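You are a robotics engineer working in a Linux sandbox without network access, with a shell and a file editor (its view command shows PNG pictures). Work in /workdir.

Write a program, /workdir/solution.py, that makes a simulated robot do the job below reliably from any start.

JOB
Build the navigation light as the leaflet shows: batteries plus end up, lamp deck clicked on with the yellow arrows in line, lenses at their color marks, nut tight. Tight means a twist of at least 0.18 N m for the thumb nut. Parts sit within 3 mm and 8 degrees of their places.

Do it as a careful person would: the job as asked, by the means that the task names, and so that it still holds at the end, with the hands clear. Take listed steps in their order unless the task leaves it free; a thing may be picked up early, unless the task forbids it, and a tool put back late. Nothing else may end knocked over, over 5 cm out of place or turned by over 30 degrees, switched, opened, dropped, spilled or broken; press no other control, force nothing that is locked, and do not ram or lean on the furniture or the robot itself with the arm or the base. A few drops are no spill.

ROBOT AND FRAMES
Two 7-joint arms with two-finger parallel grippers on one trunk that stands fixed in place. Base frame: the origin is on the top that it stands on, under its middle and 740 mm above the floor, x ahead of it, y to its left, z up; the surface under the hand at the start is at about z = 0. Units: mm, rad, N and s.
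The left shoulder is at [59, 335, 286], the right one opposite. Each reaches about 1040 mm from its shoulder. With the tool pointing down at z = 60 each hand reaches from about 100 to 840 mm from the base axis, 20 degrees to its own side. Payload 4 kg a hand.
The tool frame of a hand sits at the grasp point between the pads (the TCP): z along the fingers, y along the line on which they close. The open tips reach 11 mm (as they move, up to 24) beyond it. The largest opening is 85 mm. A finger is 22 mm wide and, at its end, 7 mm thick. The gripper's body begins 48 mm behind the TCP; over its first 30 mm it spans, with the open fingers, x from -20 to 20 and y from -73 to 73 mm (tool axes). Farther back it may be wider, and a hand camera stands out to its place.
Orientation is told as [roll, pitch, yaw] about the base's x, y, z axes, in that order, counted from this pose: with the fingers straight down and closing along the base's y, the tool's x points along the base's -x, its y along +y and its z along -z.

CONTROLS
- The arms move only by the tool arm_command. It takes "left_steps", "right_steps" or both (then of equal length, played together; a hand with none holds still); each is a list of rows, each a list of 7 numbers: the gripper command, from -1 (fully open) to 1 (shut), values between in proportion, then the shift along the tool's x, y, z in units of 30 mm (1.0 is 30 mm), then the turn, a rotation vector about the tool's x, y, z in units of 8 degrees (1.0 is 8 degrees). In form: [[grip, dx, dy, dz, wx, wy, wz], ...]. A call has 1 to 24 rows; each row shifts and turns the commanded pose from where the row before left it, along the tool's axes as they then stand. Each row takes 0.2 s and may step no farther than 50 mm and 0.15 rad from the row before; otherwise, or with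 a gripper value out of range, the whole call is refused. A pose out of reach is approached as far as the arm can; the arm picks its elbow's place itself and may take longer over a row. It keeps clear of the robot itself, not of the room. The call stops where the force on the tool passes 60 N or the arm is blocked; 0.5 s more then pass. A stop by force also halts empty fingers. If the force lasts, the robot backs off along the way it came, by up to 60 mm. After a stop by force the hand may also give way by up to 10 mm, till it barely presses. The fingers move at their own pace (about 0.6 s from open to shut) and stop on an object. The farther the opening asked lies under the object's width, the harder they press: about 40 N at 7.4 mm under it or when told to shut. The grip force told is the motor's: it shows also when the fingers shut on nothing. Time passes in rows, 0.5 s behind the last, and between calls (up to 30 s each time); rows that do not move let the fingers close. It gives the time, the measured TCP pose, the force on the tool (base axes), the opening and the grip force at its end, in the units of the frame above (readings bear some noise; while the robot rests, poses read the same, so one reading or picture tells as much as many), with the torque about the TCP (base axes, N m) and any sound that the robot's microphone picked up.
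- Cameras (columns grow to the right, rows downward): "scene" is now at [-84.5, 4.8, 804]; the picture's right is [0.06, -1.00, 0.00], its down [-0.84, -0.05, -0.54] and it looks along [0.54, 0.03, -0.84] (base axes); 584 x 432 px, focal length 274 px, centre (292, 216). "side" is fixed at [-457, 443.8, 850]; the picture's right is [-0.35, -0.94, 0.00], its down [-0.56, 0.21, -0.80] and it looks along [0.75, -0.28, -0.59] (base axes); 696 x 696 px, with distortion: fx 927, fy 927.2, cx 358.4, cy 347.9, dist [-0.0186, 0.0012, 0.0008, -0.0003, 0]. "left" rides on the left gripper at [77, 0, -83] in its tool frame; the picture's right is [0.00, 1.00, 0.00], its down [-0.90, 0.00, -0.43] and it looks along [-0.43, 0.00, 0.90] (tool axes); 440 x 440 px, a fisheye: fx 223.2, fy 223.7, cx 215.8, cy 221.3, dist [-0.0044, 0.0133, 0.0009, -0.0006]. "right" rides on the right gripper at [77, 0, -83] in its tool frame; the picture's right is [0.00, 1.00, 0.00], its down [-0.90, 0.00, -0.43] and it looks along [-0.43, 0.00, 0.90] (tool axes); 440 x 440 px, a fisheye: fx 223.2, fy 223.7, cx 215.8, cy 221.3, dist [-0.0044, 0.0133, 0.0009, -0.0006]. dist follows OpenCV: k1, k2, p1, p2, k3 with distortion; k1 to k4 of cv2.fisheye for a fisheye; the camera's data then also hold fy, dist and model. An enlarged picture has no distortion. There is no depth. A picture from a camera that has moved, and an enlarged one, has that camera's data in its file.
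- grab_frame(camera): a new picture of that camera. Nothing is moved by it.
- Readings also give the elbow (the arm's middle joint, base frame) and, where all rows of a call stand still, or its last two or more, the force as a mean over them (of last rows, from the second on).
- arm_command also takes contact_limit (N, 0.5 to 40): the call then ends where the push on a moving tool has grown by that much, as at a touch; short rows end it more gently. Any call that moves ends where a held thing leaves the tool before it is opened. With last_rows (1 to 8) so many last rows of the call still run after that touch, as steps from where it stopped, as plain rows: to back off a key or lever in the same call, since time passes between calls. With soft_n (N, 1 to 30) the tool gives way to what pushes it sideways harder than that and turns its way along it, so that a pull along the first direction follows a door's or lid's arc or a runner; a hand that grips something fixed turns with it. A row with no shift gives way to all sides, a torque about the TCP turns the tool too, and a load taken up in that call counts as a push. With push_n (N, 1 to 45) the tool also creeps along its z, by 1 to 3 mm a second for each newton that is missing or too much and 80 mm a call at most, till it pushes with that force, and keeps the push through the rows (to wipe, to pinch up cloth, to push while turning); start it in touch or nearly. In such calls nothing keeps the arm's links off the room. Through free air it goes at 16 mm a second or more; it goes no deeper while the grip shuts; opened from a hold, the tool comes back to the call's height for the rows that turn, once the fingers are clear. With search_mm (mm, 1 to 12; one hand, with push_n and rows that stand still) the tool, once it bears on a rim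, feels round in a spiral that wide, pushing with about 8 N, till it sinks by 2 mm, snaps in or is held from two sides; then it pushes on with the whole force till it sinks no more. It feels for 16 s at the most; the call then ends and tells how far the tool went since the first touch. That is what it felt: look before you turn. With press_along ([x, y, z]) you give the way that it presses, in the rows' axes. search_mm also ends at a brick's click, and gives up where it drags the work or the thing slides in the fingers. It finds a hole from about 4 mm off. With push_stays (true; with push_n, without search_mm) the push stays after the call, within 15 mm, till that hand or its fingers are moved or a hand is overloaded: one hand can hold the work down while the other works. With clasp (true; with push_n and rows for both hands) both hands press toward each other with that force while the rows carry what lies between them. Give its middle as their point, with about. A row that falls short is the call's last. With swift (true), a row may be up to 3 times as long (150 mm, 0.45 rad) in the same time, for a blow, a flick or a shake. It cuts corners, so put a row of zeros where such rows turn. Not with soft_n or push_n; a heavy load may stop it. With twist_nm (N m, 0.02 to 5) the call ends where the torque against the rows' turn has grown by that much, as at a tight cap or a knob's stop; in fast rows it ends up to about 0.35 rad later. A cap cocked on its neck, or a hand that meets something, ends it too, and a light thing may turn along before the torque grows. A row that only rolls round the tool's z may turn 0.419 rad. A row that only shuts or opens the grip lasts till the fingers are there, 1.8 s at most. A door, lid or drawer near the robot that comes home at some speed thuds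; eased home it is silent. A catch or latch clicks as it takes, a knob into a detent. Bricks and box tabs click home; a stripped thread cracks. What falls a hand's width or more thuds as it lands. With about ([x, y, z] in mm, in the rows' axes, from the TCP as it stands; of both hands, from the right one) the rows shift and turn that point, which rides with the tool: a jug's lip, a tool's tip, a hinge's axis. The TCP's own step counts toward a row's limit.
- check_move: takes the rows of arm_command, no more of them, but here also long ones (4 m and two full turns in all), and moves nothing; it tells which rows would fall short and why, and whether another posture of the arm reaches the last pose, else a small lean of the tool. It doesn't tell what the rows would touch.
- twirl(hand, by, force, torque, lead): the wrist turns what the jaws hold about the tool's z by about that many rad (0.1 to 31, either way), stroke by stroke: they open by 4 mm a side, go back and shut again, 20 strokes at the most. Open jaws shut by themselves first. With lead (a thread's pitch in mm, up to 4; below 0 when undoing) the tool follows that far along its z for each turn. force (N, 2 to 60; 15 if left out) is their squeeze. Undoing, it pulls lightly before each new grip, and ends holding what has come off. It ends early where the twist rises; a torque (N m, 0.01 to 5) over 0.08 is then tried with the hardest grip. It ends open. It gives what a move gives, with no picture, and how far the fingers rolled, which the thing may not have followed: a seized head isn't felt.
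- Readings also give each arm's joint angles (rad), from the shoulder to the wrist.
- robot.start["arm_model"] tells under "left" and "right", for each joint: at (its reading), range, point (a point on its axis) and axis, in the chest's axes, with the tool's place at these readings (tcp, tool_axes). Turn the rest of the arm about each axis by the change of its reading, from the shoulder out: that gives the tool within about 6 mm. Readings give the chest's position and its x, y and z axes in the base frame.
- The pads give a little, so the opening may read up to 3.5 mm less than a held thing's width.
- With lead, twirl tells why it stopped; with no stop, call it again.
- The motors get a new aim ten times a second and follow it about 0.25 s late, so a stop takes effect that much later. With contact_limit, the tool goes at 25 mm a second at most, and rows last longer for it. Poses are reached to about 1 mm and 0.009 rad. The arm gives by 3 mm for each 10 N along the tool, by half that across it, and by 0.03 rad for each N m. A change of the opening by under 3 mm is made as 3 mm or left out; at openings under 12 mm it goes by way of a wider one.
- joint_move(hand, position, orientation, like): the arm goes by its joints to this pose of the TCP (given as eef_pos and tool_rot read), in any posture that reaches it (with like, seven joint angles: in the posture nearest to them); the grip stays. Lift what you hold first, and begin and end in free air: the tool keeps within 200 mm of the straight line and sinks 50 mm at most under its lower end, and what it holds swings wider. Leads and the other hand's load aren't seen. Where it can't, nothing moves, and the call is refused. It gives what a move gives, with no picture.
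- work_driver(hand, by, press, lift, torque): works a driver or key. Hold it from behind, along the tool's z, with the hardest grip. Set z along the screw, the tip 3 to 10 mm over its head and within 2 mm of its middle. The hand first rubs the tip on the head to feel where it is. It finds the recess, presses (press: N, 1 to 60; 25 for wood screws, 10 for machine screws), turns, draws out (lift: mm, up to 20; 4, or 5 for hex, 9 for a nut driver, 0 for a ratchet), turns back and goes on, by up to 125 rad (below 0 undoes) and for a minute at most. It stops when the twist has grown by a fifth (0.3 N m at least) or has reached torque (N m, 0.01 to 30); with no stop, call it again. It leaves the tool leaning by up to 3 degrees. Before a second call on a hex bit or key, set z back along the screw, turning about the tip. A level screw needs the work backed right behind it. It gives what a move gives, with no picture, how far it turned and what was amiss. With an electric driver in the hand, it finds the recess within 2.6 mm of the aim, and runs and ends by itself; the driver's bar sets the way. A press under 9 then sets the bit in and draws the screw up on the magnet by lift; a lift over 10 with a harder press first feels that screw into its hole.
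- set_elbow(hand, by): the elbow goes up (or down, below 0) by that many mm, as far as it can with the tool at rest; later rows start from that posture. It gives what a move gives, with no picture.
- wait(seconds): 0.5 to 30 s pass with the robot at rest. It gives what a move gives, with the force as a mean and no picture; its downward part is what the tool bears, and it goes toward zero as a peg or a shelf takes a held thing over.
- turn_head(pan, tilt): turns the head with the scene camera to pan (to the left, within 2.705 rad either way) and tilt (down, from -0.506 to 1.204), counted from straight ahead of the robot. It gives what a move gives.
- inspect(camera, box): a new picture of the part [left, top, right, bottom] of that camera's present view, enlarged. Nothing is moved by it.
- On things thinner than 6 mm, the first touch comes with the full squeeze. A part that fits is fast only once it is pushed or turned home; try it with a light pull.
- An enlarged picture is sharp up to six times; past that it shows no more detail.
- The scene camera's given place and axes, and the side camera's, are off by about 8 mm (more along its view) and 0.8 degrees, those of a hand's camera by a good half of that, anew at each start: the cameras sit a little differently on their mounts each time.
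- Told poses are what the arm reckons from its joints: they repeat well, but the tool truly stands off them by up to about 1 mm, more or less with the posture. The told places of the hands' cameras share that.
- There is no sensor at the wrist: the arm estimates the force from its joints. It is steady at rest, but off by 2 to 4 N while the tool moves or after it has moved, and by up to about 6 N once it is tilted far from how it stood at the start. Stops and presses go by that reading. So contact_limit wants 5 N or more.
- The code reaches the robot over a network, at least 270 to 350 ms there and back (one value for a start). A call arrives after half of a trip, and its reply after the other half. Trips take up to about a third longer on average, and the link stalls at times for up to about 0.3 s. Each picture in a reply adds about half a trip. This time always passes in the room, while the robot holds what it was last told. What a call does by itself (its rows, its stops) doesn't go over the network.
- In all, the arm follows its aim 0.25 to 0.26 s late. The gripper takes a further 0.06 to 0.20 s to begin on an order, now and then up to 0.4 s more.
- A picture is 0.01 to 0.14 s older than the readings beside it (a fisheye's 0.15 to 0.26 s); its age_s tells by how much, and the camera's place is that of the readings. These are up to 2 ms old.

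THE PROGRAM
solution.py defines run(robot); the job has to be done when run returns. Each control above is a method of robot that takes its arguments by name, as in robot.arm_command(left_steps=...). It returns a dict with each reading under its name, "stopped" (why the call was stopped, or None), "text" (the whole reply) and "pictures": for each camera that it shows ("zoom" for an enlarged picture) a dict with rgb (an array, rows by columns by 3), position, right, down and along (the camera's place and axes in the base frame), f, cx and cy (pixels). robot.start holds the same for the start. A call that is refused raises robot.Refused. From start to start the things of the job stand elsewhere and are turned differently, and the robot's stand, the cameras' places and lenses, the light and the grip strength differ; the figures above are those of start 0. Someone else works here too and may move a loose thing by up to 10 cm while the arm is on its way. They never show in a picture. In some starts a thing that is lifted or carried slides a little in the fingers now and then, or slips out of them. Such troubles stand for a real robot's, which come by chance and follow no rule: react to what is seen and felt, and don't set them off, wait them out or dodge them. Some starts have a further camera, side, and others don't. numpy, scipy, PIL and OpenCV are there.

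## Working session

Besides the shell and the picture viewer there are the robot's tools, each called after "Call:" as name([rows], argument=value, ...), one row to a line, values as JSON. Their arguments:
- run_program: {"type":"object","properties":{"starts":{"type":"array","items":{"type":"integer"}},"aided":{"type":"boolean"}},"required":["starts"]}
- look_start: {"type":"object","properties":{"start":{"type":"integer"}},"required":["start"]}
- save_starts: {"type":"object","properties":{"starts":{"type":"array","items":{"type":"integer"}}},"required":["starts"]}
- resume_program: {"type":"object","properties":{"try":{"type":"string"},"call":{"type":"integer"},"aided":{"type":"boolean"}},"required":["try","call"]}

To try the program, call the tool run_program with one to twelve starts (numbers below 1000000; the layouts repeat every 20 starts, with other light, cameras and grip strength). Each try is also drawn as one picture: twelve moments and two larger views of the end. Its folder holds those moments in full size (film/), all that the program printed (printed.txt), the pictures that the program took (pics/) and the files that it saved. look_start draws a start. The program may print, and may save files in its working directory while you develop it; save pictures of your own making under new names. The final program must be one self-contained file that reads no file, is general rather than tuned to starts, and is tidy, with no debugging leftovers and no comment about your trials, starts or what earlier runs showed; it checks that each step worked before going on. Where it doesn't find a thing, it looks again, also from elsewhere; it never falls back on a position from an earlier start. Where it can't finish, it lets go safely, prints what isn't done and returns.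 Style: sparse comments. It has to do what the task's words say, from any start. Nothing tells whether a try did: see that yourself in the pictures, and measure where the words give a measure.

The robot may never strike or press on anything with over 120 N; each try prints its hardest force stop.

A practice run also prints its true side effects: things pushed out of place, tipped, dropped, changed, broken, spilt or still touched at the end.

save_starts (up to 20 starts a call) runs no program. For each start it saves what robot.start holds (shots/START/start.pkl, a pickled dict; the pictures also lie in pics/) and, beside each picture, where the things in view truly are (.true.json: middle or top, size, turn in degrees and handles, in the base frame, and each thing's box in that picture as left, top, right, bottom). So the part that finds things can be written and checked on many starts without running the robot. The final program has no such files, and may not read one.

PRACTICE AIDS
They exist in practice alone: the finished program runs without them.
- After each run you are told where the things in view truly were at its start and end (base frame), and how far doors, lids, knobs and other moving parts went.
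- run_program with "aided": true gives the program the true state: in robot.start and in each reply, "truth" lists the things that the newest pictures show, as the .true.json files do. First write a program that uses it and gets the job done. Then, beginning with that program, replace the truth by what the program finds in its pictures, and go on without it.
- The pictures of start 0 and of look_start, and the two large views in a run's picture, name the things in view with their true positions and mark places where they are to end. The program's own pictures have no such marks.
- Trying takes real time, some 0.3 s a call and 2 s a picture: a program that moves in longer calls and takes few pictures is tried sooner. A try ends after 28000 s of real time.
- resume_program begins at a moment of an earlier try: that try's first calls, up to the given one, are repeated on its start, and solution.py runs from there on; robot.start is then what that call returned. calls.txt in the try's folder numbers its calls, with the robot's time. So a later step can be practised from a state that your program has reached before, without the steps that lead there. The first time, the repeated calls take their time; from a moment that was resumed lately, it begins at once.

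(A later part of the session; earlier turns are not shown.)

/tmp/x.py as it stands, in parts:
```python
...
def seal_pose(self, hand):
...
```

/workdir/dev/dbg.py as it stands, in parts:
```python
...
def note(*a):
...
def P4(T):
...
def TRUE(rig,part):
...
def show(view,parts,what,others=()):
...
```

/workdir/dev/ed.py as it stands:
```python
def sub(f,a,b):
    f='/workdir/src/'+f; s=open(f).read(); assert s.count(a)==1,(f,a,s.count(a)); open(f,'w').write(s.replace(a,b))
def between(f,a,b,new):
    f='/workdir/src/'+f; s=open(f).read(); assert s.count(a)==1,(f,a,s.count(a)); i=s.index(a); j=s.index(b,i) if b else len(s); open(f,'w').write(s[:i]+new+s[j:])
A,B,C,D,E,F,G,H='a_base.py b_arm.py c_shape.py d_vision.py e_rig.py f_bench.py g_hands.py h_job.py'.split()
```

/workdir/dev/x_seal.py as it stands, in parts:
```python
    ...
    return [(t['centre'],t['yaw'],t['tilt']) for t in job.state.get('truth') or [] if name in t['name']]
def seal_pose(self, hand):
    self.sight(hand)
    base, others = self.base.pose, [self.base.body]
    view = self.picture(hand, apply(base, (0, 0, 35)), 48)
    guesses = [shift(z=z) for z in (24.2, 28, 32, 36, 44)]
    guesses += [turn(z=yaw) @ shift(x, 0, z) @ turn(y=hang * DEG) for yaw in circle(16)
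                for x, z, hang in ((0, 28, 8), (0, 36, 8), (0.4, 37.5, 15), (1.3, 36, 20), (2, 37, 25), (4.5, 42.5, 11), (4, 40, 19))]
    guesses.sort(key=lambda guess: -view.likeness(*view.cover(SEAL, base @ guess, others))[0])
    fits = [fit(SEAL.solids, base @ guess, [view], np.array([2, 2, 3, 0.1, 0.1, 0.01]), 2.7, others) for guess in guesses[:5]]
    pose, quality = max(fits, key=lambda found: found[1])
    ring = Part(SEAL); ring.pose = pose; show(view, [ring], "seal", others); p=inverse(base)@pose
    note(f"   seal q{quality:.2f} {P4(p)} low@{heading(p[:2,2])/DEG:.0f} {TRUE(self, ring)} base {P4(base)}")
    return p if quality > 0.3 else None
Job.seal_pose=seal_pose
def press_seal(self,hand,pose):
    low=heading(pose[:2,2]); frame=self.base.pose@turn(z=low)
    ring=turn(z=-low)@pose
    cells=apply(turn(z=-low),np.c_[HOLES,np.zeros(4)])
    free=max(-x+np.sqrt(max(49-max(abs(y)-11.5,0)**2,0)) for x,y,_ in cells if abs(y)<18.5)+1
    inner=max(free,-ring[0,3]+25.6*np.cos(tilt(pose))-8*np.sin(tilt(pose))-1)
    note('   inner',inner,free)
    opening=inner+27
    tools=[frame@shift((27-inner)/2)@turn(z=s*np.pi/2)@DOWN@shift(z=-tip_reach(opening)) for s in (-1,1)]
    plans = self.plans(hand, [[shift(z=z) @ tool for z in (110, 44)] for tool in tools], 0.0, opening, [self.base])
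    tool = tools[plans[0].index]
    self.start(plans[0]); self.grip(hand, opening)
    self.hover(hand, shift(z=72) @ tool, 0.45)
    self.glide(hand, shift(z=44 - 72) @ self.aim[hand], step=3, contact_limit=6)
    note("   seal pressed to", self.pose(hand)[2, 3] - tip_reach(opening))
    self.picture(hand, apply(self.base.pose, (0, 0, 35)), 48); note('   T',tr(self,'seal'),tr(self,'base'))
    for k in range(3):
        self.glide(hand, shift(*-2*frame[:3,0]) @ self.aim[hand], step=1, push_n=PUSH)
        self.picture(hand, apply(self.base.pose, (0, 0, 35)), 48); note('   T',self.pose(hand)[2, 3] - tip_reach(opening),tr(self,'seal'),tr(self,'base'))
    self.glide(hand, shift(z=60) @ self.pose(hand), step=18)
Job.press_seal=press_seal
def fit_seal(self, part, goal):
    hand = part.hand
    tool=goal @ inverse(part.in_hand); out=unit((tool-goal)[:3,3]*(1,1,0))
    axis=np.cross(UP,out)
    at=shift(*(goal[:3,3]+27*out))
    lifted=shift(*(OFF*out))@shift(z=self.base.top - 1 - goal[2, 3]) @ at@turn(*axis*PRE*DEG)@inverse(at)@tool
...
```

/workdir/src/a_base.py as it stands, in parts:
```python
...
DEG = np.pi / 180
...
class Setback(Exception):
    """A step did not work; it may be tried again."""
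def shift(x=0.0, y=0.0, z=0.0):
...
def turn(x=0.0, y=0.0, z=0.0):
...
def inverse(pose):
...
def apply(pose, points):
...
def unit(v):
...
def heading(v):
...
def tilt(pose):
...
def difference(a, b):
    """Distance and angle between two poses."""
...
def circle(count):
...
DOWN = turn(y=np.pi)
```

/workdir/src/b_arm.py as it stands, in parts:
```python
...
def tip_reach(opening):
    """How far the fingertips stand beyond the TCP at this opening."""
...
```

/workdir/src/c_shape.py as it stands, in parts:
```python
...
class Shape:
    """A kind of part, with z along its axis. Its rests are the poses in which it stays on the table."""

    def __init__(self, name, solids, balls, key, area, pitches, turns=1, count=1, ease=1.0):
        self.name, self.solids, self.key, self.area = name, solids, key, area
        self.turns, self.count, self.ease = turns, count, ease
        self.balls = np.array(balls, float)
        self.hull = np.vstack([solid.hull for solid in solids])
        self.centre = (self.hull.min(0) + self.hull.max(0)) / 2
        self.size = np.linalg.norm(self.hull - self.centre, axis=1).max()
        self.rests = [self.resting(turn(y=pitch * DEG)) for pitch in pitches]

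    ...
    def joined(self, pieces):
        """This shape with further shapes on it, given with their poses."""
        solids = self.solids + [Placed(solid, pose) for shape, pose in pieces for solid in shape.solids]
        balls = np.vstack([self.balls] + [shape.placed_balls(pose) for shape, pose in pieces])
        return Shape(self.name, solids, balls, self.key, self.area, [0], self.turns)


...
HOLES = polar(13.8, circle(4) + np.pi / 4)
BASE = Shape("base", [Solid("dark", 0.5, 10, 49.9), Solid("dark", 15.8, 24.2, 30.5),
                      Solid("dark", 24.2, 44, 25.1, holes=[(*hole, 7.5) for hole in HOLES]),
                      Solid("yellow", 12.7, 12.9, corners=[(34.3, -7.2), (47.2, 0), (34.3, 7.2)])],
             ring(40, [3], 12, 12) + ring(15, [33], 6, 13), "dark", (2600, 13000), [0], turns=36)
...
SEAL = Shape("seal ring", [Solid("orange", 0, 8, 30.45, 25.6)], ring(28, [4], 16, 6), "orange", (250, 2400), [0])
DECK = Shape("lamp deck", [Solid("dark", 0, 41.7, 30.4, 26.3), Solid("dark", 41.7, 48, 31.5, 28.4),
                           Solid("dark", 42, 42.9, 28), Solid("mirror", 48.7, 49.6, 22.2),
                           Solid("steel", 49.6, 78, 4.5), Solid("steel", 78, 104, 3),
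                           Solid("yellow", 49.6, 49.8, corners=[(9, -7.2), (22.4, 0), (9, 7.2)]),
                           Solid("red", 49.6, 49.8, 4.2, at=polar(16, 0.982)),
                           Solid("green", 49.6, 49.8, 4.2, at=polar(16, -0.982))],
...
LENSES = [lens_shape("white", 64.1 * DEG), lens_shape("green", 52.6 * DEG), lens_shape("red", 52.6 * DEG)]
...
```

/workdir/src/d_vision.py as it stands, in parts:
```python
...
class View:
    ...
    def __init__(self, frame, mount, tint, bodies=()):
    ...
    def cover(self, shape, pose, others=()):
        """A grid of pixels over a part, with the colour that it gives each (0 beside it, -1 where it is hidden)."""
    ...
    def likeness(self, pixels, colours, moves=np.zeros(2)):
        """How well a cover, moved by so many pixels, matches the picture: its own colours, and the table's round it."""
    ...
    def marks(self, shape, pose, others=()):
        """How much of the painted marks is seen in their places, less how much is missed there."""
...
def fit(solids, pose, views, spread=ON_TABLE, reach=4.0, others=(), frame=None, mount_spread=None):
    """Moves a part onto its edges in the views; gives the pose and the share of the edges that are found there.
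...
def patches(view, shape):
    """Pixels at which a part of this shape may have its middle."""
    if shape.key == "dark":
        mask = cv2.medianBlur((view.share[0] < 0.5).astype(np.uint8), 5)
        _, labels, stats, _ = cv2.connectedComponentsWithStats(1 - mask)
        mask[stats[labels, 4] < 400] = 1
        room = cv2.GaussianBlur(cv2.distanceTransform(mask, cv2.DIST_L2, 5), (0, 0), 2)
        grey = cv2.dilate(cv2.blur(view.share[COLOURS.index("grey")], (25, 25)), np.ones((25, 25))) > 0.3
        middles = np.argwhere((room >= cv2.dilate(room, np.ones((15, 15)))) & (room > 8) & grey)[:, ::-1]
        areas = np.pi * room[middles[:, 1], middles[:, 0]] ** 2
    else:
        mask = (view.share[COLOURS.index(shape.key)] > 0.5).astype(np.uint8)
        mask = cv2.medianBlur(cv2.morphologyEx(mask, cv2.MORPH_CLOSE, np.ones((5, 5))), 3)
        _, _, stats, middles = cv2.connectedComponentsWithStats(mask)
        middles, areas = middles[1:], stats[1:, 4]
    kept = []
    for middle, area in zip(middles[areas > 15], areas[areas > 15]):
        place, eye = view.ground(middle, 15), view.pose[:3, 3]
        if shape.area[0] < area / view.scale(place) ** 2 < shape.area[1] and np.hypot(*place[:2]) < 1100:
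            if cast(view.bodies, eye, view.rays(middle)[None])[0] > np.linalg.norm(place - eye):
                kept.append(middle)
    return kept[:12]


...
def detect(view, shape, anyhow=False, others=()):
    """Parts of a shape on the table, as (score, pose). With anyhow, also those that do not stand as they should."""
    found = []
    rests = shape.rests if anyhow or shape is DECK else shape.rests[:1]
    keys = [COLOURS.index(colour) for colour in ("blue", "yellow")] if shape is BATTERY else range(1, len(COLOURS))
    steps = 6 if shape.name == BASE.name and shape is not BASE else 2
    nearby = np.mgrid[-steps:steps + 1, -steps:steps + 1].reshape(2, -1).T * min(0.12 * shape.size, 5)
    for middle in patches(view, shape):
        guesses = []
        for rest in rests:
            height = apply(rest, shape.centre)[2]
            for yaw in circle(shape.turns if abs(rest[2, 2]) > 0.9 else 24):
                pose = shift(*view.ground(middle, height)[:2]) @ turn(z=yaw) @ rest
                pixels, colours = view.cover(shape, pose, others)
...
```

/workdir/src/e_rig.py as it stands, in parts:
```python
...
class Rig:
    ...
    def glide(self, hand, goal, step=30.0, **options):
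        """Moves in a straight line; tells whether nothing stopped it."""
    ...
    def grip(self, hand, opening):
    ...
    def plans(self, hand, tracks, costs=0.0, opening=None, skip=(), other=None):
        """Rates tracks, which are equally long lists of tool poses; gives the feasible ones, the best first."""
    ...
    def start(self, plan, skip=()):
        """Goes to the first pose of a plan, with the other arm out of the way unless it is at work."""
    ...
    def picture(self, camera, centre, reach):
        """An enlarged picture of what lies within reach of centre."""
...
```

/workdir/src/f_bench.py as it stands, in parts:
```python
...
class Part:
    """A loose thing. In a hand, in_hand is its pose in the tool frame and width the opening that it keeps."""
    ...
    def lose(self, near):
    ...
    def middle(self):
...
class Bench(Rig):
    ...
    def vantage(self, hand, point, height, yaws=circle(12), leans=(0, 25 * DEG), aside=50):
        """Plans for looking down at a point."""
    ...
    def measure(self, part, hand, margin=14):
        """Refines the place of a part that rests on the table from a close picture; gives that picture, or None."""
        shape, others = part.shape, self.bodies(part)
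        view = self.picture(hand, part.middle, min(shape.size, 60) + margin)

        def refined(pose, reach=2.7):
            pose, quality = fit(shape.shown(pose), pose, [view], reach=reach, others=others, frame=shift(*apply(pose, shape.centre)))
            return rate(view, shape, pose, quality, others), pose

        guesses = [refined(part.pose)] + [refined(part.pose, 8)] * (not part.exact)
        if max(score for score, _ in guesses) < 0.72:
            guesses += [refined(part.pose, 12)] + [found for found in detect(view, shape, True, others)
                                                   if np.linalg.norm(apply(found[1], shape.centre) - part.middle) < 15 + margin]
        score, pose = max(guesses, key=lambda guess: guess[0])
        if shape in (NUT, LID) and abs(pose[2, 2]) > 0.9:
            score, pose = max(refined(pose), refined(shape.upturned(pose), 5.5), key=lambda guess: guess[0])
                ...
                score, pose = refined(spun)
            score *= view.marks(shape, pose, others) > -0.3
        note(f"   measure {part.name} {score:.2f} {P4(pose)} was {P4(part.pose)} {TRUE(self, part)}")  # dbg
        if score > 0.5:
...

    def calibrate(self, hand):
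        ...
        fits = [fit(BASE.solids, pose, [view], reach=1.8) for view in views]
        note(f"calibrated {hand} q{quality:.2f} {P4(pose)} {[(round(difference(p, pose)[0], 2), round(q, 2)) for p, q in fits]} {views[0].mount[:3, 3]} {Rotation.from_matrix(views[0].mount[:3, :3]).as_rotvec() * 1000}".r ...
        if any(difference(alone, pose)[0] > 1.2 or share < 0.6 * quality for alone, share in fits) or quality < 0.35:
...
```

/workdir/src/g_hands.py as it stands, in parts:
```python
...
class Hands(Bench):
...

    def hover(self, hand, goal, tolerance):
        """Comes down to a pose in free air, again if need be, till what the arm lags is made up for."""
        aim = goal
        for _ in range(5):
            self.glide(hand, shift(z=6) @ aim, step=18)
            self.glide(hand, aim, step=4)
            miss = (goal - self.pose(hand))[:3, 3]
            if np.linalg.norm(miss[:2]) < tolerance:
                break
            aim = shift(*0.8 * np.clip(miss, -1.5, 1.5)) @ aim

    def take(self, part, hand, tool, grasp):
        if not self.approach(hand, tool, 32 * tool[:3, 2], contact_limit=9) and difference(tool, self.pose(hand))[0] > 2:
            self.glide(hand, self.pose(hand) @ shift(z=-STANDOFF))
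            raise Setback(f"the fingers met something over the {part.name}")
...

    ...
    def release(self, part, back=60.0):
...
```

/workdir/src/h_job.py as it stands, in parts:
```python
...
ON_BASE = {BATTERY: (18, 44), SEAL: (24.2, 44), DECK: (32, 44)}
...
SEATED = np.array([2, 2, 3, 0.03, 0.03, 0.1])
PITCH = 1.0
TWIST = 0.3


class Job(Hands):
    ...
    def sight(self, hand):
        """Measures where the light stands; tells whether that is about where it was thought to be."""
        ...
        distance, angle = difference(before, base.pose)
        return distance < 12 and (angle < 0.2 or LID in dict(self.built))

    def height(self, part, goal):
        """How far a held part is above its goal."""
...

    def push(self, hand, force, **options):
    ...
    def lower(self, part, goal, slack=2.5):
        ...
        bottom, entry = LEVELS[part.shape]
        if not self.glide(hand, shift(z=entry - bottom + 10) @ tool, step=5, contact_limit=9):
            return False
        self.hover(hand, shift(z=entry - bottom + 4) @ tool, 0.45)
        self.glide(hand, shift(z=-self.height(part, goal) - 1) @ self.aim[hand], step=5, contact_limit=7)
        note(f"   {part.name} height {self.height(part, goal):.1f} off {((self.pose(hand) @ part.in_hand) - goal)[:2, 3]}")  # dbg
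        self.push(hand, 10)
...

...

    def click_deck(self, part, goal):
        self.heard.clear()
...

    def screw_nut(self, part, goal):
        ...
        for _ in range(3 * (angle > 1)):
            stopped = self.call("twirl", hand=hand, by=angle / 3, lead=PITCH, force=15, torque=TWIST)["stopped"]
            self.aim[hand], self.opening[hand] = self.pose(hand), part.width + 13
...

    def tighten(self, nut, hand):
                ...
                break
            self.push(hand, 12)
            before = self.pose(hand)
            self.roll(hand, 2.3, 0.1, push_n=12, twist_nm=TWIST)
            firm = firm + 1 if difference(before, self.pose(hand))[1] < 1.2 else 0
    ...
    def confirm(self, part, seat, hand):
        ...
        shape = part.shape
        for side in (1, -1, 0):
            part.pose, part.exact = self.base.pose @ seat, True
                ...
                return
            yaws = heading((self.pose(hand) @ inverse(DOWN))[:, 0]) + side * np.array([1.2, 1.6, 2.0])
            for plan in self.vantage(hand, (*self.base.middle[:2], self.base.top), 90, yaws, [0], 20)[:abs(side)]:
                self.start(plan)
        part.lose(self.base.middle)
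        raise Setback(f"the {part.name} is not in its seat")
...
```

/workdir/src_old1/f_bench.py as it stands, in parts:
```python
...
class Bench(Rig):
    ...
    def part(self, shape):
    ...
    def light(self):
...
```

View /workdir/m.png

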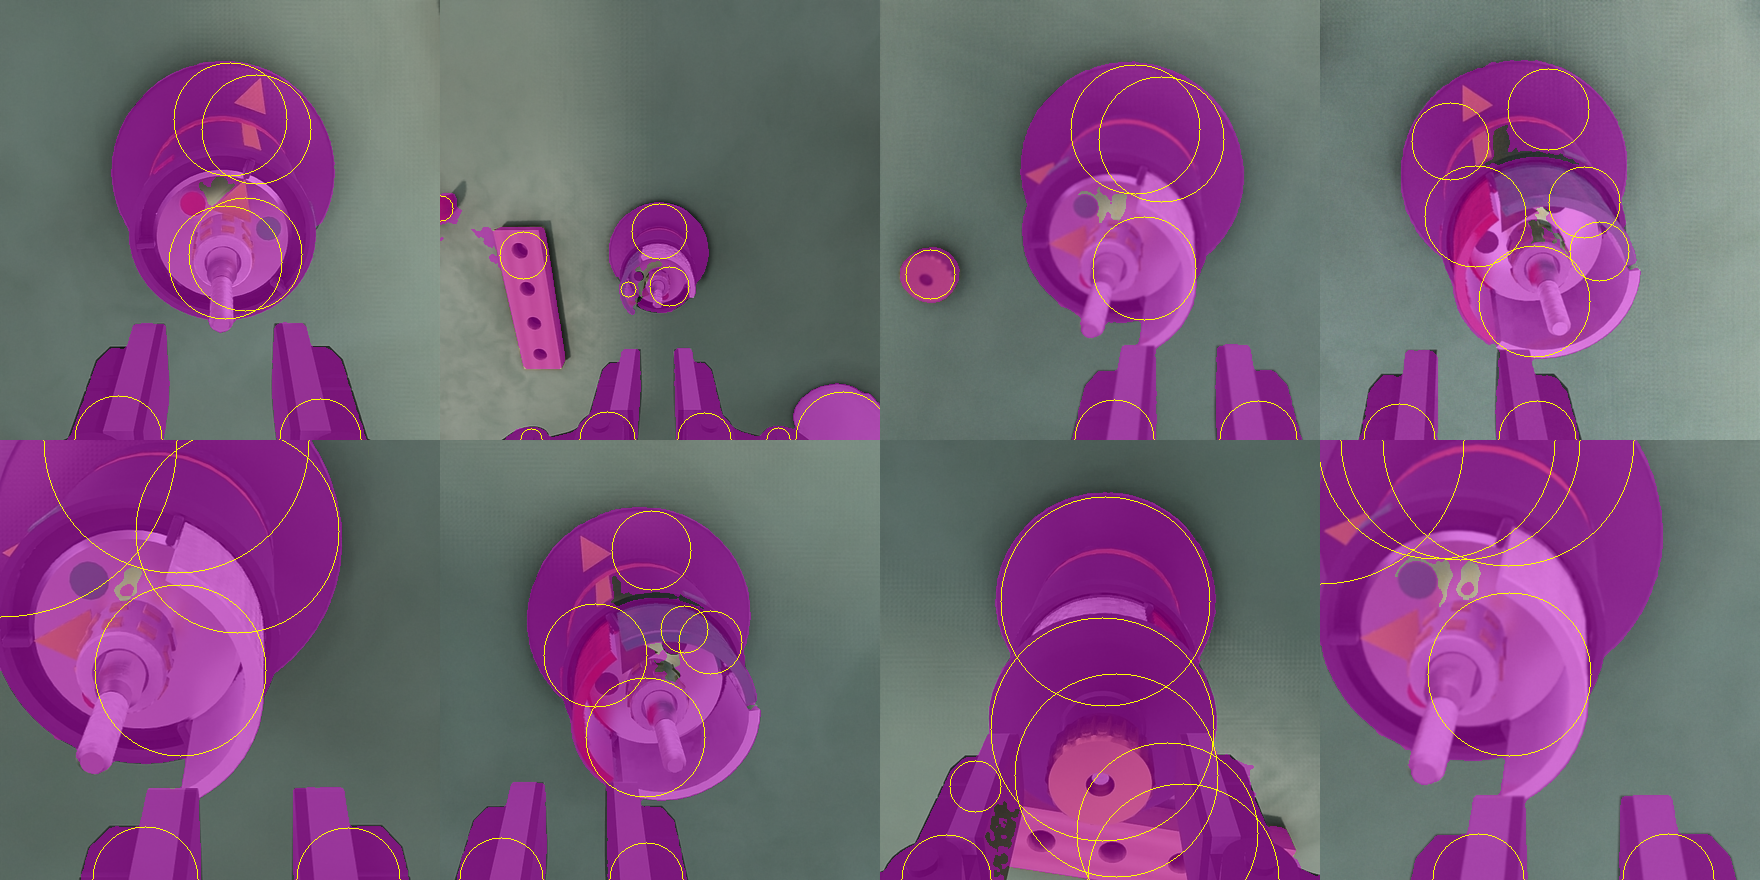

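```bash
cd /workdir/dev && python - <<'X'
from ed import *
sub(D,"mask[stats[labels, 4] < 400] = 1","mask[stats[labels, 4] < 2000] = 1")
sub(C,"return Shape(self.name, solids, balls, self.key, self.area, [0], self.turns)","return Shape(self.name, solids, balls, self.key, (1500, 15000), [0], self.turns)")
sub(F,'''            score *= view.marks(shape, pose, others) > -0.3
''','''            if not part.exact or difference(pose, part.pose)[0] > 4:
                score *= view.marks(shape, pose, others) > -0.3 or self.has_lenses(shape)
''')
sub(F,''' or self.has_lenses(shape)''',''' or LENSES[0].solids[0] in shape.pieces''')
sub(F,''' or LENSES[0].solids[0] in shape.pieces''',''' or LENSES[0] in shape.pieces''')
sub(C,'''    def __init__(self, name, solids, balls, key, area, pitches, turns=1, count=1, ease=1.0):
        self.name, self.solids, self.key, self.area = name, solids, key, area
        self.turns, self.count, self.ease = turns, count, ease
''','''    def __init__(self, name, solids, balls, key, area, pitches, turns=1, count=1, ease=1.0, pieces=()):
        self.name, self.solids, self.key, self.area = name, solids, key, area
        self.turns, self.count, self.ease, self.pieces = turns, count, ease, pieces
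''')
sub(C,"(1500, 15000), [0], self.turns)","(1500, 15000), [0], self.turns, pieces=[shape for shape, _ in pieces])")
sub(D,"steps = 6 if shape.name == BASE.name and shape is not BASE else 2","steps = 6 if shape.pieces else 2")
sub(H,"LID in dict(self.built))","LID in base.shape.pieces)")
between(G,"    def hover(","    def take(",'''    def hover(self, hand, goal, tolerance):
        """Comes down to a pose, again if need be, till what the arm lags is made up for; tells whether the way was free."""
        aim = goal
        for _ in range(5):
            self.glide(hand, shift(z=6) @ aim, step=18)
            if not self.glide(hand, aim, step=3, contact_limit=9):
                return False
            miss = (goal - self.pose(hand))[:3, 3]
            if np.linalg.norm(miss[:2]) < tolerance:
                break
            aim = shift(*0.8 * np.clip(miss, -1.5, 1.5)) @ aim
        return True

''')
sub(H,'''        if not self.glide(hand, shift(z=entry - bottom + 10) @ tool, step=5, contact_limit=9):
            return False
        self.hover(hand, shift(z=entry - bottom + 4) @ tool, 0.45)
        self.glide(hand, shift(z=-self.height(part, goal) - 1) @ self.aim[hand], step=5, contact_limit=7)
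''','''        if not self.glide(hand, shift(z=entry - bottom + 10) @ tool, step=5, contact_limit=9) and part.shape is not DECK:
            return False
        if self.hover(hand, shift(z=entry - bottom + 4) @ tool, 0.45):
            self.glide(hand, shift(z=-self.height(part, goal) - 1) @ self.aim[hand], step=4, contact_limit=7)
''')
between(H,"    def seal_pose(","    def click_deck(",'''    def seal_pose(self, hand):
        """How the seal ring lies on the base, in the base's frame; or None."""
        self.sight(hand)
        base, others = self.base.pose, [self.base.body]
        view = self.picture(hand, apply(base, (0, 0, 35)), 48)
        guesses = [shift(z=z) for z in (24.2, 28, 32, 36, 44)]
        guesses += [turn(z=yaw) @ shift(x, 0, z) @ turn(y=pitch * DEG) for yaw in circle(16) for x, z, pitch in HANGS]
        guesses.sort(key=lambda guess: -view.likeness(*view.cover(SEAL, base @ guess, others))[0])
        fits = [fit(SEAL.solids, base @ guess, [view], np.array([2, 2, 3, 0.1, 0.1, 0.01]), 2.7, others) for guess in guesses[:5]]
        pose, quality = max(fits, key=lambda found: found[1])
        ring = Part(SEAL); ring.pose = pose; show(view, [ring], "seal", others); note(f"   seal q{quality:.2f} {P4(inverse(base) @ pose)} {TRUE(self, ring)}")  # dbg
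        return inverse(base) @ pose if quality > 0.35 else None

    def press_seal(self, hand, pose):
        """Pushes the ring down with a fingertip on its high side, drawing that side outward."""
        slope, frame = tilt(pose), turn(z=heading(pose[:2, 2]) + np.pi)
        inner, level = 26.3, 31.5
        if apply(pose, SEAL.hull)[:, 2].max() > 46:
            cells = [x + np.sqrt(49 - max(abs(y) - 11.5, 0) ** 2) for x, y in HOLES @ frame[:2, :2] if abs(y) < 18.5]
            inner, level = max(max(cells) + 1, pose[:3, 3] @ frame[:3, 0] + 24.6 * np.cos(slope) - 8 * np.sin(slope)), 44
        opening, frame = inner + 27, self.base.pose @ frame
        tools = [frame @ shift(inner - opening / 2) @ turn(z=side * np.pi / 2) @ DOWN @ shift(z=-tip_reach(opening)) for side in (-1, 1)]
        for plan in self.plans(hand, [[shift(z=z) @ tool for z in (110, level)] for tool in tools], 0.0, opening, [self.base])[:1]:
            tool = tools[plan.index]
            self.start(plan)
            self.grip(hand, opening)
            if self.hover(hand, shift(z=72) @ tool, 0.45):
                if not self.glide(hand, shift(z=level - 72) @ self.aim[hand], step=3, contact_limit=6):
                    self.glide(hand, shift(*3 * (level > 40) * frame[:3, 0]) @ self.aim[hand], step=0.6, push_n=10)
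                    self.push(hand, 12)
            note("   seal pressed to", self.pose(hand)[2, 3] - tip_reach(opening))  # dbg
            self.glide(hand, shift(z=115) @ tool, step=18)

    def fit_seal(self, part, goal):
        """No finger fits between ring and batteries, so the ring is let go just over them and then pressed home.

        It swings toward the fingers as they open. If it still hangs in the end, the deck's rim presses it.
        """
        hand, tool = part.hand, goal @ inverse(part.in_hand)
        lead = 1.7 * unit((goal - tool)[:2, 3])
        if not self.hover(hand, shift(*lead, self.base.top - 1 - goal[2, 3]) @ tool, 0.3):
            return False
        self.release(part, 45)
        part.lose(self.base.middle)
        for _ in range(6):
            pose = self.seal_pose(hand)
            if pose is None:
                self.circle_light(hand, 1)
                pose = self.seal_pose(hand)
            if pose is None:
                raise Setback("the seal ring missed the base")
            if pose[2, 3] < ON_BASE[SEAL][0] + 2.5 and tilt(pose) < 5 * DEG:
                break
            self.press_seal(hand, pose)
        return True

''')
sub(H,'''            yaws = heading((self.pose(hand) @ inverse(DOWN))[:, 0]) + side * np.array([1.2, 1.6, 2.0])
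            for plan in self.vantage(hand, (*self.base.middle[:2], self.base.top), 90, yaws, [0], 20)[:abs(side)]:
                self.start(plan)
''','''            if side:
                self.circle_light(hand, side)
''')
sub(H,'''    def height(self, part, goal):''','''    def circle_light(self, hand, side):
        """Takes the hand's camera about a quarter of the way round the light."""
        yaws = heading((self.pose(hand) @ inverse(DOWN))[:, 0]) + side * np.array([1.2, 1.6, 2.0, -1.6])
        for plan in self.vantage(hand, (*self.base.middle[:2], self.base.top), 90, yaws, [0], 20)[:1]:
            self.start(plan)

    def height(self, part, goal):''')
sub(H,"for side in (1, -1, 0):","for side in (1, 1, 0):")
sub(H,'''            if side:
                self.circle_light(hand, side)
''','''            if look < 2:
                self.circle_light(hand)
''')
sub(H,"for side in (1, 1, 0):","for look in range(3):")
sub(H,"def circle_light(self, hand, side):","def circle_light(self, hand):")
sub(H,"+ side * np.array([1.2, 1.6, 2.0, -1.6])","+ np.array([1.2, 1.6, 2.0, -1.6])")
sub(H,"self.circle_light(hand, 1)","self.circle_light(hand)")
sub(H,"PITCH = 1.0\nTWIST = 0.3\n",'''# Ways in which the seal ring hangs on the battery holder: shift toward its low side, height, tilt in degrees.
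HANGS = ((0, 28, 8), (0, 35, 11), (0.4, 37.5, 15), (1.3, 36, 20), (2, 37, 25), (4.5, 42.5, 11), (4, 40, 19))
PITCH = 1.0
TWIST = 0.38
''')
sub(H,"self.push(hand, 12)\n            before","self.push(hand, 16)\n            before")
sub(H,"push_n=12, twist_nm=TWIST","push_n=16, twist_nm=TWIST")
sub(H,"force=15, torque=TWIST)","force=15, torque=0.25)")
X
python t2.py 026_start22 026_start21 | sed 's/np.float64//g' | awk '/BAD/{print} /ok/{n++} END{print n" ok"}'; cd ..; ./mk.py; cat dev/t1.py | head -40
```

```text
208_left 5 r0.24 BAD 1 [] 0.6
209_left 5 r0.25 BAD 1 [] 0.6
252_left 7 r0.64 BAD 1 [] 0.6
323_righ 9 r0.64 BAD 0 [] 0.0
343_righ 10 r0.30 BAD 2 [] 2.1
344_righ 10 r0.26 BAD 2 [] 2.1
411_righ 11 r0.62 BAD 2 [] 1.3
418_righ 11 r0.63 BAD 2 [] 1.3
253_righ 5 r0.04 BAD 0 [] 0.0
269_righ 5 r0.51 BAD 1 [((0.32), 5, 110)] 0.5
303_righ 5 r0.24 BAD 2 [] 1.2
304_righ 5 r0.23 BAD 2 [] 1.1
348_left 7 r0.76 BAD 1 [] 0.6
395_righ 9 r0.60 BAD 0 [] 0.0
436_left 10 r0.30 BAD 2 [((0.31), 0, 88), ((0.31), 0, 88)] 2.0
437_left 10 r0.26 BAD 2 [] 2.0
68 ok
from v import *
ims=[]
for s in range(20,26):
    fs=sorted(glob.glob(f'/workdir/runs/009_start{s}/pics/*zoom.png')); tr=json.load(open(f'/workdir/runs/009_start{s}/truth.json'))
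    tint=table_tint(frame(fs[1])['rgb']); t0=time.time(); out=[]
    v=View(frame(glob.glob(f'/workdir/runs/009_start{s}/pics/00[1-9]_scene.png')[0]),np.eye(4),tint); Lf=find_leaflet(v)
    t=[t for t in tr if 'leaflet' in t['name']][0]; T=shift(*t['centre'][:2])@turn(z=(t['yaw']-90)*DEG)@shift(96.5)
    print(s,'leaflet',(inverse(T)@Lf)[:2,3],round(heading((inverse(T)@Lf)[:2,0])/DEG,1),round(time.time()-t0,1))
    for k,f in enumerate(fs):
        v=View(frame(f),np.eye(4),tint,[(LEAFLET,Lf@turn(x=np.pi/2)),(TRUNK,np.eye(4))]); items=[]
        for sh in SHAPES:
            for sc,T in detect(v,sh):
                c=apply(T,sh.centre); t=min(tr,key=lambda t:np.linalg.norm(c[:2]-t['centre'][:2])); d=np.linalg.norm(c[:2]-t['centre'][:2])
                ok=d<45 and t['name'].replace('light ','').replace(' segment','') in sh.name
                out.append((sh.name,ok,round(float(sc),2),'' if ok else t['name'][:6] if d<60 else str(c[:2].astype(int)))); items.append((sh.solids,T,f'{sh.name[:6]} {sc:.2f}'))
        if k==1 or (k==4 and s in(20,22)): ims.append(draw(v,items))
    print(s,np.round(tint,2),round(time.time()-t0,1))
    print('  '+'; '.join(f"{sh.name} {' '.join(str(o[2]) for o in out if o[0]==sh.name and o[1])} "+''.join(f'!{o[2]}{o[3]} ' for o in out if o[0]==sh.name and not o[1]) for sh in SHAPES))
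mont.mont(ims[:4],'/workdir/m.png',2,980)
```

```bash
cd /workdir/dev && python t1.py 2>&1 | sed 's/np.float[0-9]*//g' | cut -c1-420
```

```text
20 leaflet [15.14 24.51] 0.5 0.4
20 [-0.16 -0.04] 5.0
  cell block 0.97 0.96 ; base 0.79 0.8 ; lamp deck 0.79 0.8 !0.31light  ; lid 0.87 0.94 !0.37lamp d !0.37lamp d ; seal ring 0.82 0.81 ; white lens 0.88 0.88 ; green lens 1.01 1.0 ; red lens 0.87 0.84 ; battery 0.8 0.95 0.93 0.92 0.91 ; thumb nut 0.83 0.84 ; lamp ring 0.77 0.77 0.74 0.8 !0.35thumb  !0.35batter !0.39thumb  !0.38batter !0.35batter 
21 leaflet [-10.94  19.09] 2.0 0.3
21 [-0.19 -0.04] 6.6
  cell block 0.89 0.88 0.95 0.89 ; base 0.85 ; lamp deck 0.85 0.85 ; lid 0.95 0.94 !0.45lamp d !0.42lamp d ; seal ring 0.77 0.75 0.83 0.83 ; white lens 0.6 0.64 !0.3[ 79 271] ; green lens 0.68 0.68 ; red lens 0.83 0.78 0.85 0.85 ; battery 0.8 0.84 0.95 0.84 0.91 0.75 ; thumb nut 0.85 0.85 0.84 0.85 ; lamp ring 0.62 0.59 !0.38thumb  !0.39thumb  !0.3batter !0.34batter !0.34batter !0.32batter !0.37thumb  !0.32batter !0.
22 leaflet [-19.22  22.1 ] -0.3 0.2
22 [-0.19 -0.03] 8.0
  cell block 0.85 0.9 ; base 0.83 0.87 ; lamp deck 0.79 0.78 ; lid 0.87 0.88 ; seal ring 0.85 ; white lens 0.61 0.56 !0.34[ 525 -616] ; green lens 0.91 0.93 ; red lens 0.83 0.82 ; battery 0.81 0.86 0.95 0.81 0.95 0.88 0.92 0.89 0.83 0.93 ; thumb nut 0.83 ; lamp ring 0.7 0.69 0.67 0.71 !0.34batter !0.32batter !0.38batter !0.35batter !0.38batter !0.35thumb  !0.56thumb  !0.37batter !0.5batter !0.51batter 
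23 leaflet [-4.9  -0.26] -1.8 0.2
23 [-0.19 -0.03] 3.8
  cell block 0.84 0.83 0.88 0.85 ; base 0.88 0.89 ; lamp deck 0.76 0.77 ; lid 0.93 0.91 ; seal ring 0.61 ; white lens 0.71 !0.36[ 447 -555] ; green lens 0.94 0.98 ; red lens 0.88 0.86 0.92 0.91 ; battery 0.76 0.75 0.76 0.85 0.78 0.71 0.74 0.86 ; thumb nut 0.86 0.83 0.85 0.85 ; lamp ring 0.65 0.67 !0.46[ 425 -531] !0.39thumb  !0.37thumb  !0.37batter !0.37batter !0.4batter !0.35batter !0.39batter !0.34batter !0.38batte
24 leaflet [19.99  5.41] -1.1 0.2
24 [-0.18 -0.01] 4.8
  cell block 0.92 0.92 0.94 0.92 ; base 0.9 0.92 0.98 ; lamp deck 0.53 0.61 ; lid 0.94 0.95 !0.38lamp d !0.39lamp d ; seal ring 0.78 0.78 ; white lens 0.88 0.86 !0.35[ 482 -552] ; green lens 0.89 ; red lens 0.79 0.82 ; battery 0.83 0.79 0.81 0.91 0.94 0.73 0.83 0.78 0.95 ; thumb nut 0.79 0.77 0.84 0.84 ; lamp ring 0.7 !0.36thumb  !0.32batter !0.41thumb  !0.34batter !0.36batter !0.34batter !0.37batter !0.37batter !0.4
25 leaflet [ 4.64 -1.75] 1.1 0.2
25 [-0.17 -0.03] 3.3
  cell block 0.85 ; base 0.93 0.94 ; lamp deck 0.58 0.57 ; lid 0.94 !0.33lamp d !0.35lamp d ; seal ring 0.84 0.85 ; white lens 0.81 !0.47[ 383 -669] !0.43[ 382 -666] ; green lens 0.87 0.87 0.96 0.9 ; red lens 0.68 0.67 ; battery 0.69 0.69 0.82 0.7 0.67 0.85 0.7 0.77 ; thumb nut  ; lamp ring 0.51 0.62 !0.31batter !0.34batter !0.33batter !0.33batter !0.32batter 
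```

Call:
run_program(starts=[20,23,32,25,30,34], aided=true)

```text
start 20: the program ran to its end; ended at 987 s after 454 calls; force stops 0; side effects: none; picture: runs/032_start20/film.png
truly, at the start (base frame, mm): light base middle [557.0, 161.0, 22.0], turned 114.0 degrees; battery middle [396.0, 3.0, 25.0], turned -11.0 degrees; battery middle [756.0, -30.0, 25.0], turned 156.0 degrees; battery middle [524.0, 7.0, 25.0], turned 29.0 degrees; battery middle [686.0, 19.0, 25.0], turned 74.0 degrees; seal ring middle [701.0, 159.0, 4.0], turned -117.0 degrees; lamp ring middle [362.0, 139.0, 10.0], turned 105.0 degrees; lens segment middle [755.0, -111.0, 18.0], turned -101.0 degrees; lens segment middle [554.0, -134.0, 18.0], turned -154.0 degrees; lens segment middle [627.0, -164.0, 18.0], turned -112.0 degrees; lid middle [466.0, -116.0, 8.0], turned 13.0 degrees; lamp deck middle [223.0, 103.0, 32.0], turned 115.0 degrees; thumb nut middle [235.0, -69.0, 8.0], turned 94.0 degrees; navigation light leaflet middle [479.0, -318.0, 133.0], turned 178.0 degrees; cell block middle [618.0, -70.0, 9.0], turned -180.0 degrees
truly, at the end (base frame, mm): light base middle [559.0, 166.0, 22.0], turned 114.0 degrees; battery middle [572.0, 161.0, 43.0], turned -63.0 degrees; battery middle [546.0, 171.0, 43.0], turned 130.0 degrees; battery middle [554.0, 154.0, 43.0], turned 19.0 degrees; battery middle [564.0, 179.0, 43.0], turned 15.0 degrees; seal ring middle [559.0, 166.0, 28.0], turned -146.0 degrees; lamp ring middle [559.0, 166.0, 90.0], turned 150.0 degrees; lens segment middle [556.0, 146.0, 92.0], turned -102.0 degrees; lens segment middle [542.0, 178.0, 92.0], turned 146.0 degrees; lens segment middle [577.0, 173.0, 92.0], turned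 22.0 degrees; lid middle [559.0, 166.0, 116.0], turned 54.0 degrees; lamp deck middle [559.0, 166.0, 84.0], turned 113.0 degrees; thumb nut middle [559.0, 166.0, 131.0], turned 72.0 degrees

start 23: the program ran to its end; ended at 882 s after 415 calls; force stops 0; side effects: none; picture: runs/032_start23/film.png
truly, at the start (base frame, mm): light base middle [147.0, 126.0, 22.0], turned 9.0 degrees; battery middle [235.0, 95.0, 25.0], turned -178.0 degrees; battery middle [257.0, 195.0, 25.0], turned 89.0 degrees; battery middle [226.0, 261.0, 25.0], turned 170.0 degrees; battery middle [233.0, 145.0, 25.0], turned -115.0 degrees; seal ring middle [197.0, 399.0, 4.0], turned -7.0 degrees; lamp ring middle [59.0, -144.0, 10.0], turned -42.0 degrees; lens segment middle [356.0, 47.0, 18.0], turned -166.0 degrees; lens segment middle [307.0, 2.0, 18.0], turned -159.0 degrees; lens segment middle [479.0, 305.0, 18.0], turned -46.0 degrees; lid middle [267.0, -257.0, 8.0], turned 149.0 degrees; lamp deck middle [169.0, -98.0, 32.0], turned 5.0 degrees; thumb nut middle [353.0, -110.0, 8.0], turned 14.0 degrees; navigation light leaflet middle [567.0, 7.0, 133.0], turned -89.0 degrees; cell block middle [320.0, 218.0, 9.0], turned -90.0 degrees
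truly, at the end (base frame, mm): light base middle [150.0, 128.0, 22.0], turned 2.0 degrees; battery middle [141.0, 118.0, 43.0], turned -172.0 degrees; battery middle [161.0, 118.0, 43.0], turned 25.0 degrees; battery middle [141.0, 137.0, 43.0], turned 127.0 degrees; battery middle [160.0, 138.0, 43.0], turned -108.0 degrees; seal ring middle [150.0, 128.0, 28.0], turned -17.0 degrees; lamp ring middle [150.0, 128.0, 90.0], turned -48.0 degrees; lens segment middle [133.0, 139.0, 92.0], turned 148.0 degrees; lens segment middle [168.0, 140.0, 92.0], turned 34.0 degrees; lens segment middle [151.0, 109.0, 92.0], turned -88.0 degrees; lid middle [150.0, 128.0, 116.0], turned 99.0 degrees; lamp deck middle [150.0, 128.0, 84.0], turned 2.0 degrees; thumb nut middle [150.0, 128.0, 131.0], turned -110.0 degrees

start 32: the program ran to its end; ended at 932 s after 427 calls; force stops 0; side effects: none; picture: runs/032_start32/film.png
truly, at the start (base frame, mm): light base middle [275.0, -317.0, 22.0], turned -99.0 degrees; battery middle [359.0, 72.0, 25.0], turned 162.0 degrees; battery middle [412.0, 27.0, 25.0], turned -90.0 degrees; battery middle [473.0, 169.0, 25.0], turned 106.0 degrees; battery middle [450.0, -77.0, 25.0], turned 87.0 degrees; seal ring middle [594.0, 344.0, 4.0], turned 95.0 degrees; lamp ring middle [275.0, 59.0, 10.0], turned -19.0 degrees; lens segment middle [489.0, -68.0, 18.0], turned 150.0 degrees; lens segment middle [188.0, 113.0, 18.0], turned -67.0 degrees; lens segment middle [317.0, 275.0, 18.0], turned -179.0 degrees; lid middle [350.0, -42.0, 8.0], turned -154.0 degrees; lamp deck middle [311.0, -160.0, 32.0], turned 151.0 degrees; thumb nut middle [403.0, -271.0, 8.0], turned 174.0 degrees; navigation light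 leaflet middle [631.0, -64.0, 133.0], turned -91.0 degrees; cell block middle [420.0, 168.0, 9.0], turned -90.0 degrees
truly, at the end (base frame, mm): light base middle [276.0, -320.0, 22.0], turned -109.0 degrees; battery middle [288.0, -314.0, 43.0], turned -171.0 degrees; battery middle [264.0, -326.0, 43.0], turned 161.0 degrees; battery middle [282.0, -332.0, 43.0], turned 83.0 degrees; battery middle [270.0, -308.0, 43.0], turned 0.0 degrees; seal ring middle [276.0, -319.0, 28.0], turned -47.0 degrees; lamp ring middle [276.0, -320.0, 90.0], turned 4.0 degrees; lens segment middle [293.0, -307.0, 92.0], turned 36.0 degrees; lens segment middle [281.0, -340.0, 92.0], turned -76.0 degrees; lens segment middle [257.0, -314.0, 92.0], turned 162.0 degrees; lid middle [276.0, -320.0, 116.0], turned 103.0 degrees; lamp deck middle [276.0, -320.0, 84.0], turned -109.0 degrees; thumb nut middle [276.0, -320.0, 131.0], turned 70.0 degrees

start 25: the program ran to its end; ended at 1085 s after 503 calls; force stops 0; side effects: none; picture: runs/032_start25/film.png
truly, at the start (base frame, mm): light base middle [211.0, -99.0, 22.0], turned 93.0 degrees; battery middle [205.0, 169.0, 25.0], turned 127.0 degrees; battery middle [276.0, 224.0, 25.0], turned -7.0 degrees; battery middle [118.0, 120.0, 25.0], turned -132.0 degrees; battery middle [330.0, -3.0, 25.0], turned -17.0 degrees; seal ring middle [54.0, -154.0, 4.0], turned 176.0 degrees; lamp ring middle [312.0, -381.0, 10.0], turned 69.0 degrees; lens segment middle [110.0, 50.0, 18.0], turned -61.0 degrees; lens segment middle [307.0, -159.0, 18.0], turned 64.0 degrees; lens segment middle [193.0, 2.0, 18.0], turned 85.0 degrees; lid middle [203.0, -370.0, 8.0], turned 157.0 degrees; lamp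 deck middle [182.0, -206.0, 32.0], turned 164.0 degrees; thumb nut middle [225.0, -491.0, 8.0], turned -144.0 degrees; navigation light leaflet middle [470.0, -178.0, 133.0], turned -88.0 degrees; cell block middle [270.0, 68.0, 9.0], turned -90.0 degrees
truly, at the end (base frame, mm): light base middle [237.0, -113.0, 22.0], turned 58.0 degrees; battery middle [250.0, -111.0, 43.0], turned -67.0 degrees; battery middle [223.0, -116.0, 43.0], turned 178.0 degrees; battery middle [240.0, -127.0, 43.0], turned -167.0 degrees; battery middle [234.0, -100.0, 43.0], turned -77.0 degrees; seal ring middle [237.0, -113.0, 28.0], turned 154.0 degrees; lamp ring middle [237.0, -114.0, 90.0], turned 99.0 degrees; lens segment middle [217.0, -122.0, 92.0], turned -156.0 degrees; lens segment middle [237.0, -92.0, 92.0], turned 91.0 degrees; lens segment middle [253.0, -124.0, 92.0], turned -34.0 degrees; lid middle [237.0, -113.0, 116.0], turned 102.0 degrees; lamp deck middle [237.0, -113.0, 84.0], turned 58.0 degrees; thumb nut middle [237.0, -113.0, 131.0], turned -28.0 degrees

start 30: the program ran to its end; ended at 855 s after 393 calls; force stops 0; side effects: none; picture: runs/032_start30/film.png
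truly, at the start (base frame, mm): light base middle [264.0, -151.0, 22.0], turned -68.0 degrees; battery middle [407.0, 444.0, 25.0], turned 7.0 degrees; battery middle [299.0, 286.0, 25.0], turned -149.0 degrees; battery middle [385.0, -11.0, 25.0], turned -89.0 degrees; battery middle [435.0, 97.0, 25.0], turned -23.0 degrees; seal ring middle [224.0, 286.0, 4.0], turned 152.0 degrees; lamp ring middle [323.0, 196.0, 10.0], turned -115.0 degrees; lens segment middle [370.0, 135.0, 18.0], turned 51.0 degrees; lens segment middle [479.0, 191.0, 18.0], turned -164.0 degrees; lens segment middle [334.0, 446.0, 18.0], turned 131.0 degrees; lid middle [488.0, 17.0, 8.0], turned -29.0 degrees; lamp deck middle [251.0, 29.0, 32.0], turned -96.0 degrees; thumb nut middle [393.0, 27.0, 8.0], turned 98.0 degrees; cell block middle [420.0, 268.0, 9.0], turned -90.0 degrees; navigation light leaflet middle [661.0, 63.0, 133.0], turned -88.0 degrees
truly, at the end (base frame, mm): light base middle [267.0, -151.0, 22.0], turned -61.0 degrees; battery middle [263.0, -164.0, 43.0], turned -80.0 degrees; battery middle [270.0, -137.0, 43.0], turned 64.0 degrees; battery middle [279.0, -155.0, 43.0], turned -45.0 degrees; battery middle [253.0, -147.0, 43.0], turned -60.0 degrees; seal ring middle [267.0, -151.0, 28.0], turned -159.0 degrees; lamp ring middle [266.0, -151.0, 90.0], turned -89.0 degrees; lens segment middle [269.0, -129.0, 92.0], turned 83.0 degrees; lens segment middle [285.0, -161.0, 92.0], turned -27.0 degrees; lens segment middle [250.0, -160.0, 92.0], turned -152.0 degrees; lid middle [266.0, -150.0, 116.0], turned -87.0 degrees; lamp deck middle [267.0, -151.0, 84.0], turned -62.0 degrees; thumb nut middle [267.0, -151.0, 132.0], turned 89.0 degrees

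start 34: the program ran to its end; ended at 935 s after 438 calls; force stops 0; side effects: none; picture: runs/032_start34/film.png
truly, at the start (base frame, mm): light base middle [216.0, 106.0, 22.0], turned 6.0 degrees; battery middle [419.0, 378.0, 25.0], turned 84.0 degrees; battery middle [165.0, 8.0, 25.0], turned -118.0 degrees; battery middle [296.0, 82.0, 25.0], turned -90.0 degrees; battery middle [190.0, 272.0, 25.0], turned 87.0 degrees; seal ring middle [128.0, 238.0, 4.0], turned -171.0 degrees; lamp ring middle [463.0, -104.0, 10.0], turned -176.0 degrees; lens segment middle [196.0, 498.0, 18.0], turned 161.0 degrees; lens segment middle [291.0, 385.0, 18.0], turned 136.0 degrees; lens segment middle [388.0, 175.0, 18.0], turned -23.0 degrees; lid middle [47.0, -133.0, 8.0], turned 171.0 degrees; lamp deck middle [323.0, -44.0, 32.0], turned 102.0 degrees; thumb nut middle [206.0, -135.0, 8.0], turned 127.0 degrees; navigation light leaflet middle [551.0, 140.0, 133.0], turned -93.0 degrees; cell block middle [320.0, 268.0, 9.0], turned -90.0 degrees
truly, at the end (base frame, mm): light base middle [217.0, 113.0, 22.0], turned -7.0 degrees; battery middle [226.0, 101.0, 43.0], turned -28.0 degrees; battery middle [229.0, 121.0, 43.0], turned -120.0 degrees; battery middle [207.0, 104.0, 43.0], turned -152.0 degrees; battery middle [209.0, 124.0, 43.0], turned -164.0 degrees; seal ring middle [217.0, 113.0, 28.0], turned 174.0 degrees; lamp ring middle [217.0, 113.0, 90.0], turned -171.0 degrees; lens segment middle [201.0, 127.0, 92.0], turned 138.0 degrees; lens segment middle [236.0, 122.0, 92.0], turned 27.0 degrees; lens segment middle [216.0, 94.0, 92.0], turned -97.0 degrees; lid middle [217.0, 113.0, 116.0], turned 173.0 degrees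; lamp deck middle [217.0, 113.0, 84.0], turned -6.0 degrees; thumb nut middle [217.0, 113.0, 131.0], turned 66.0 degrees
```

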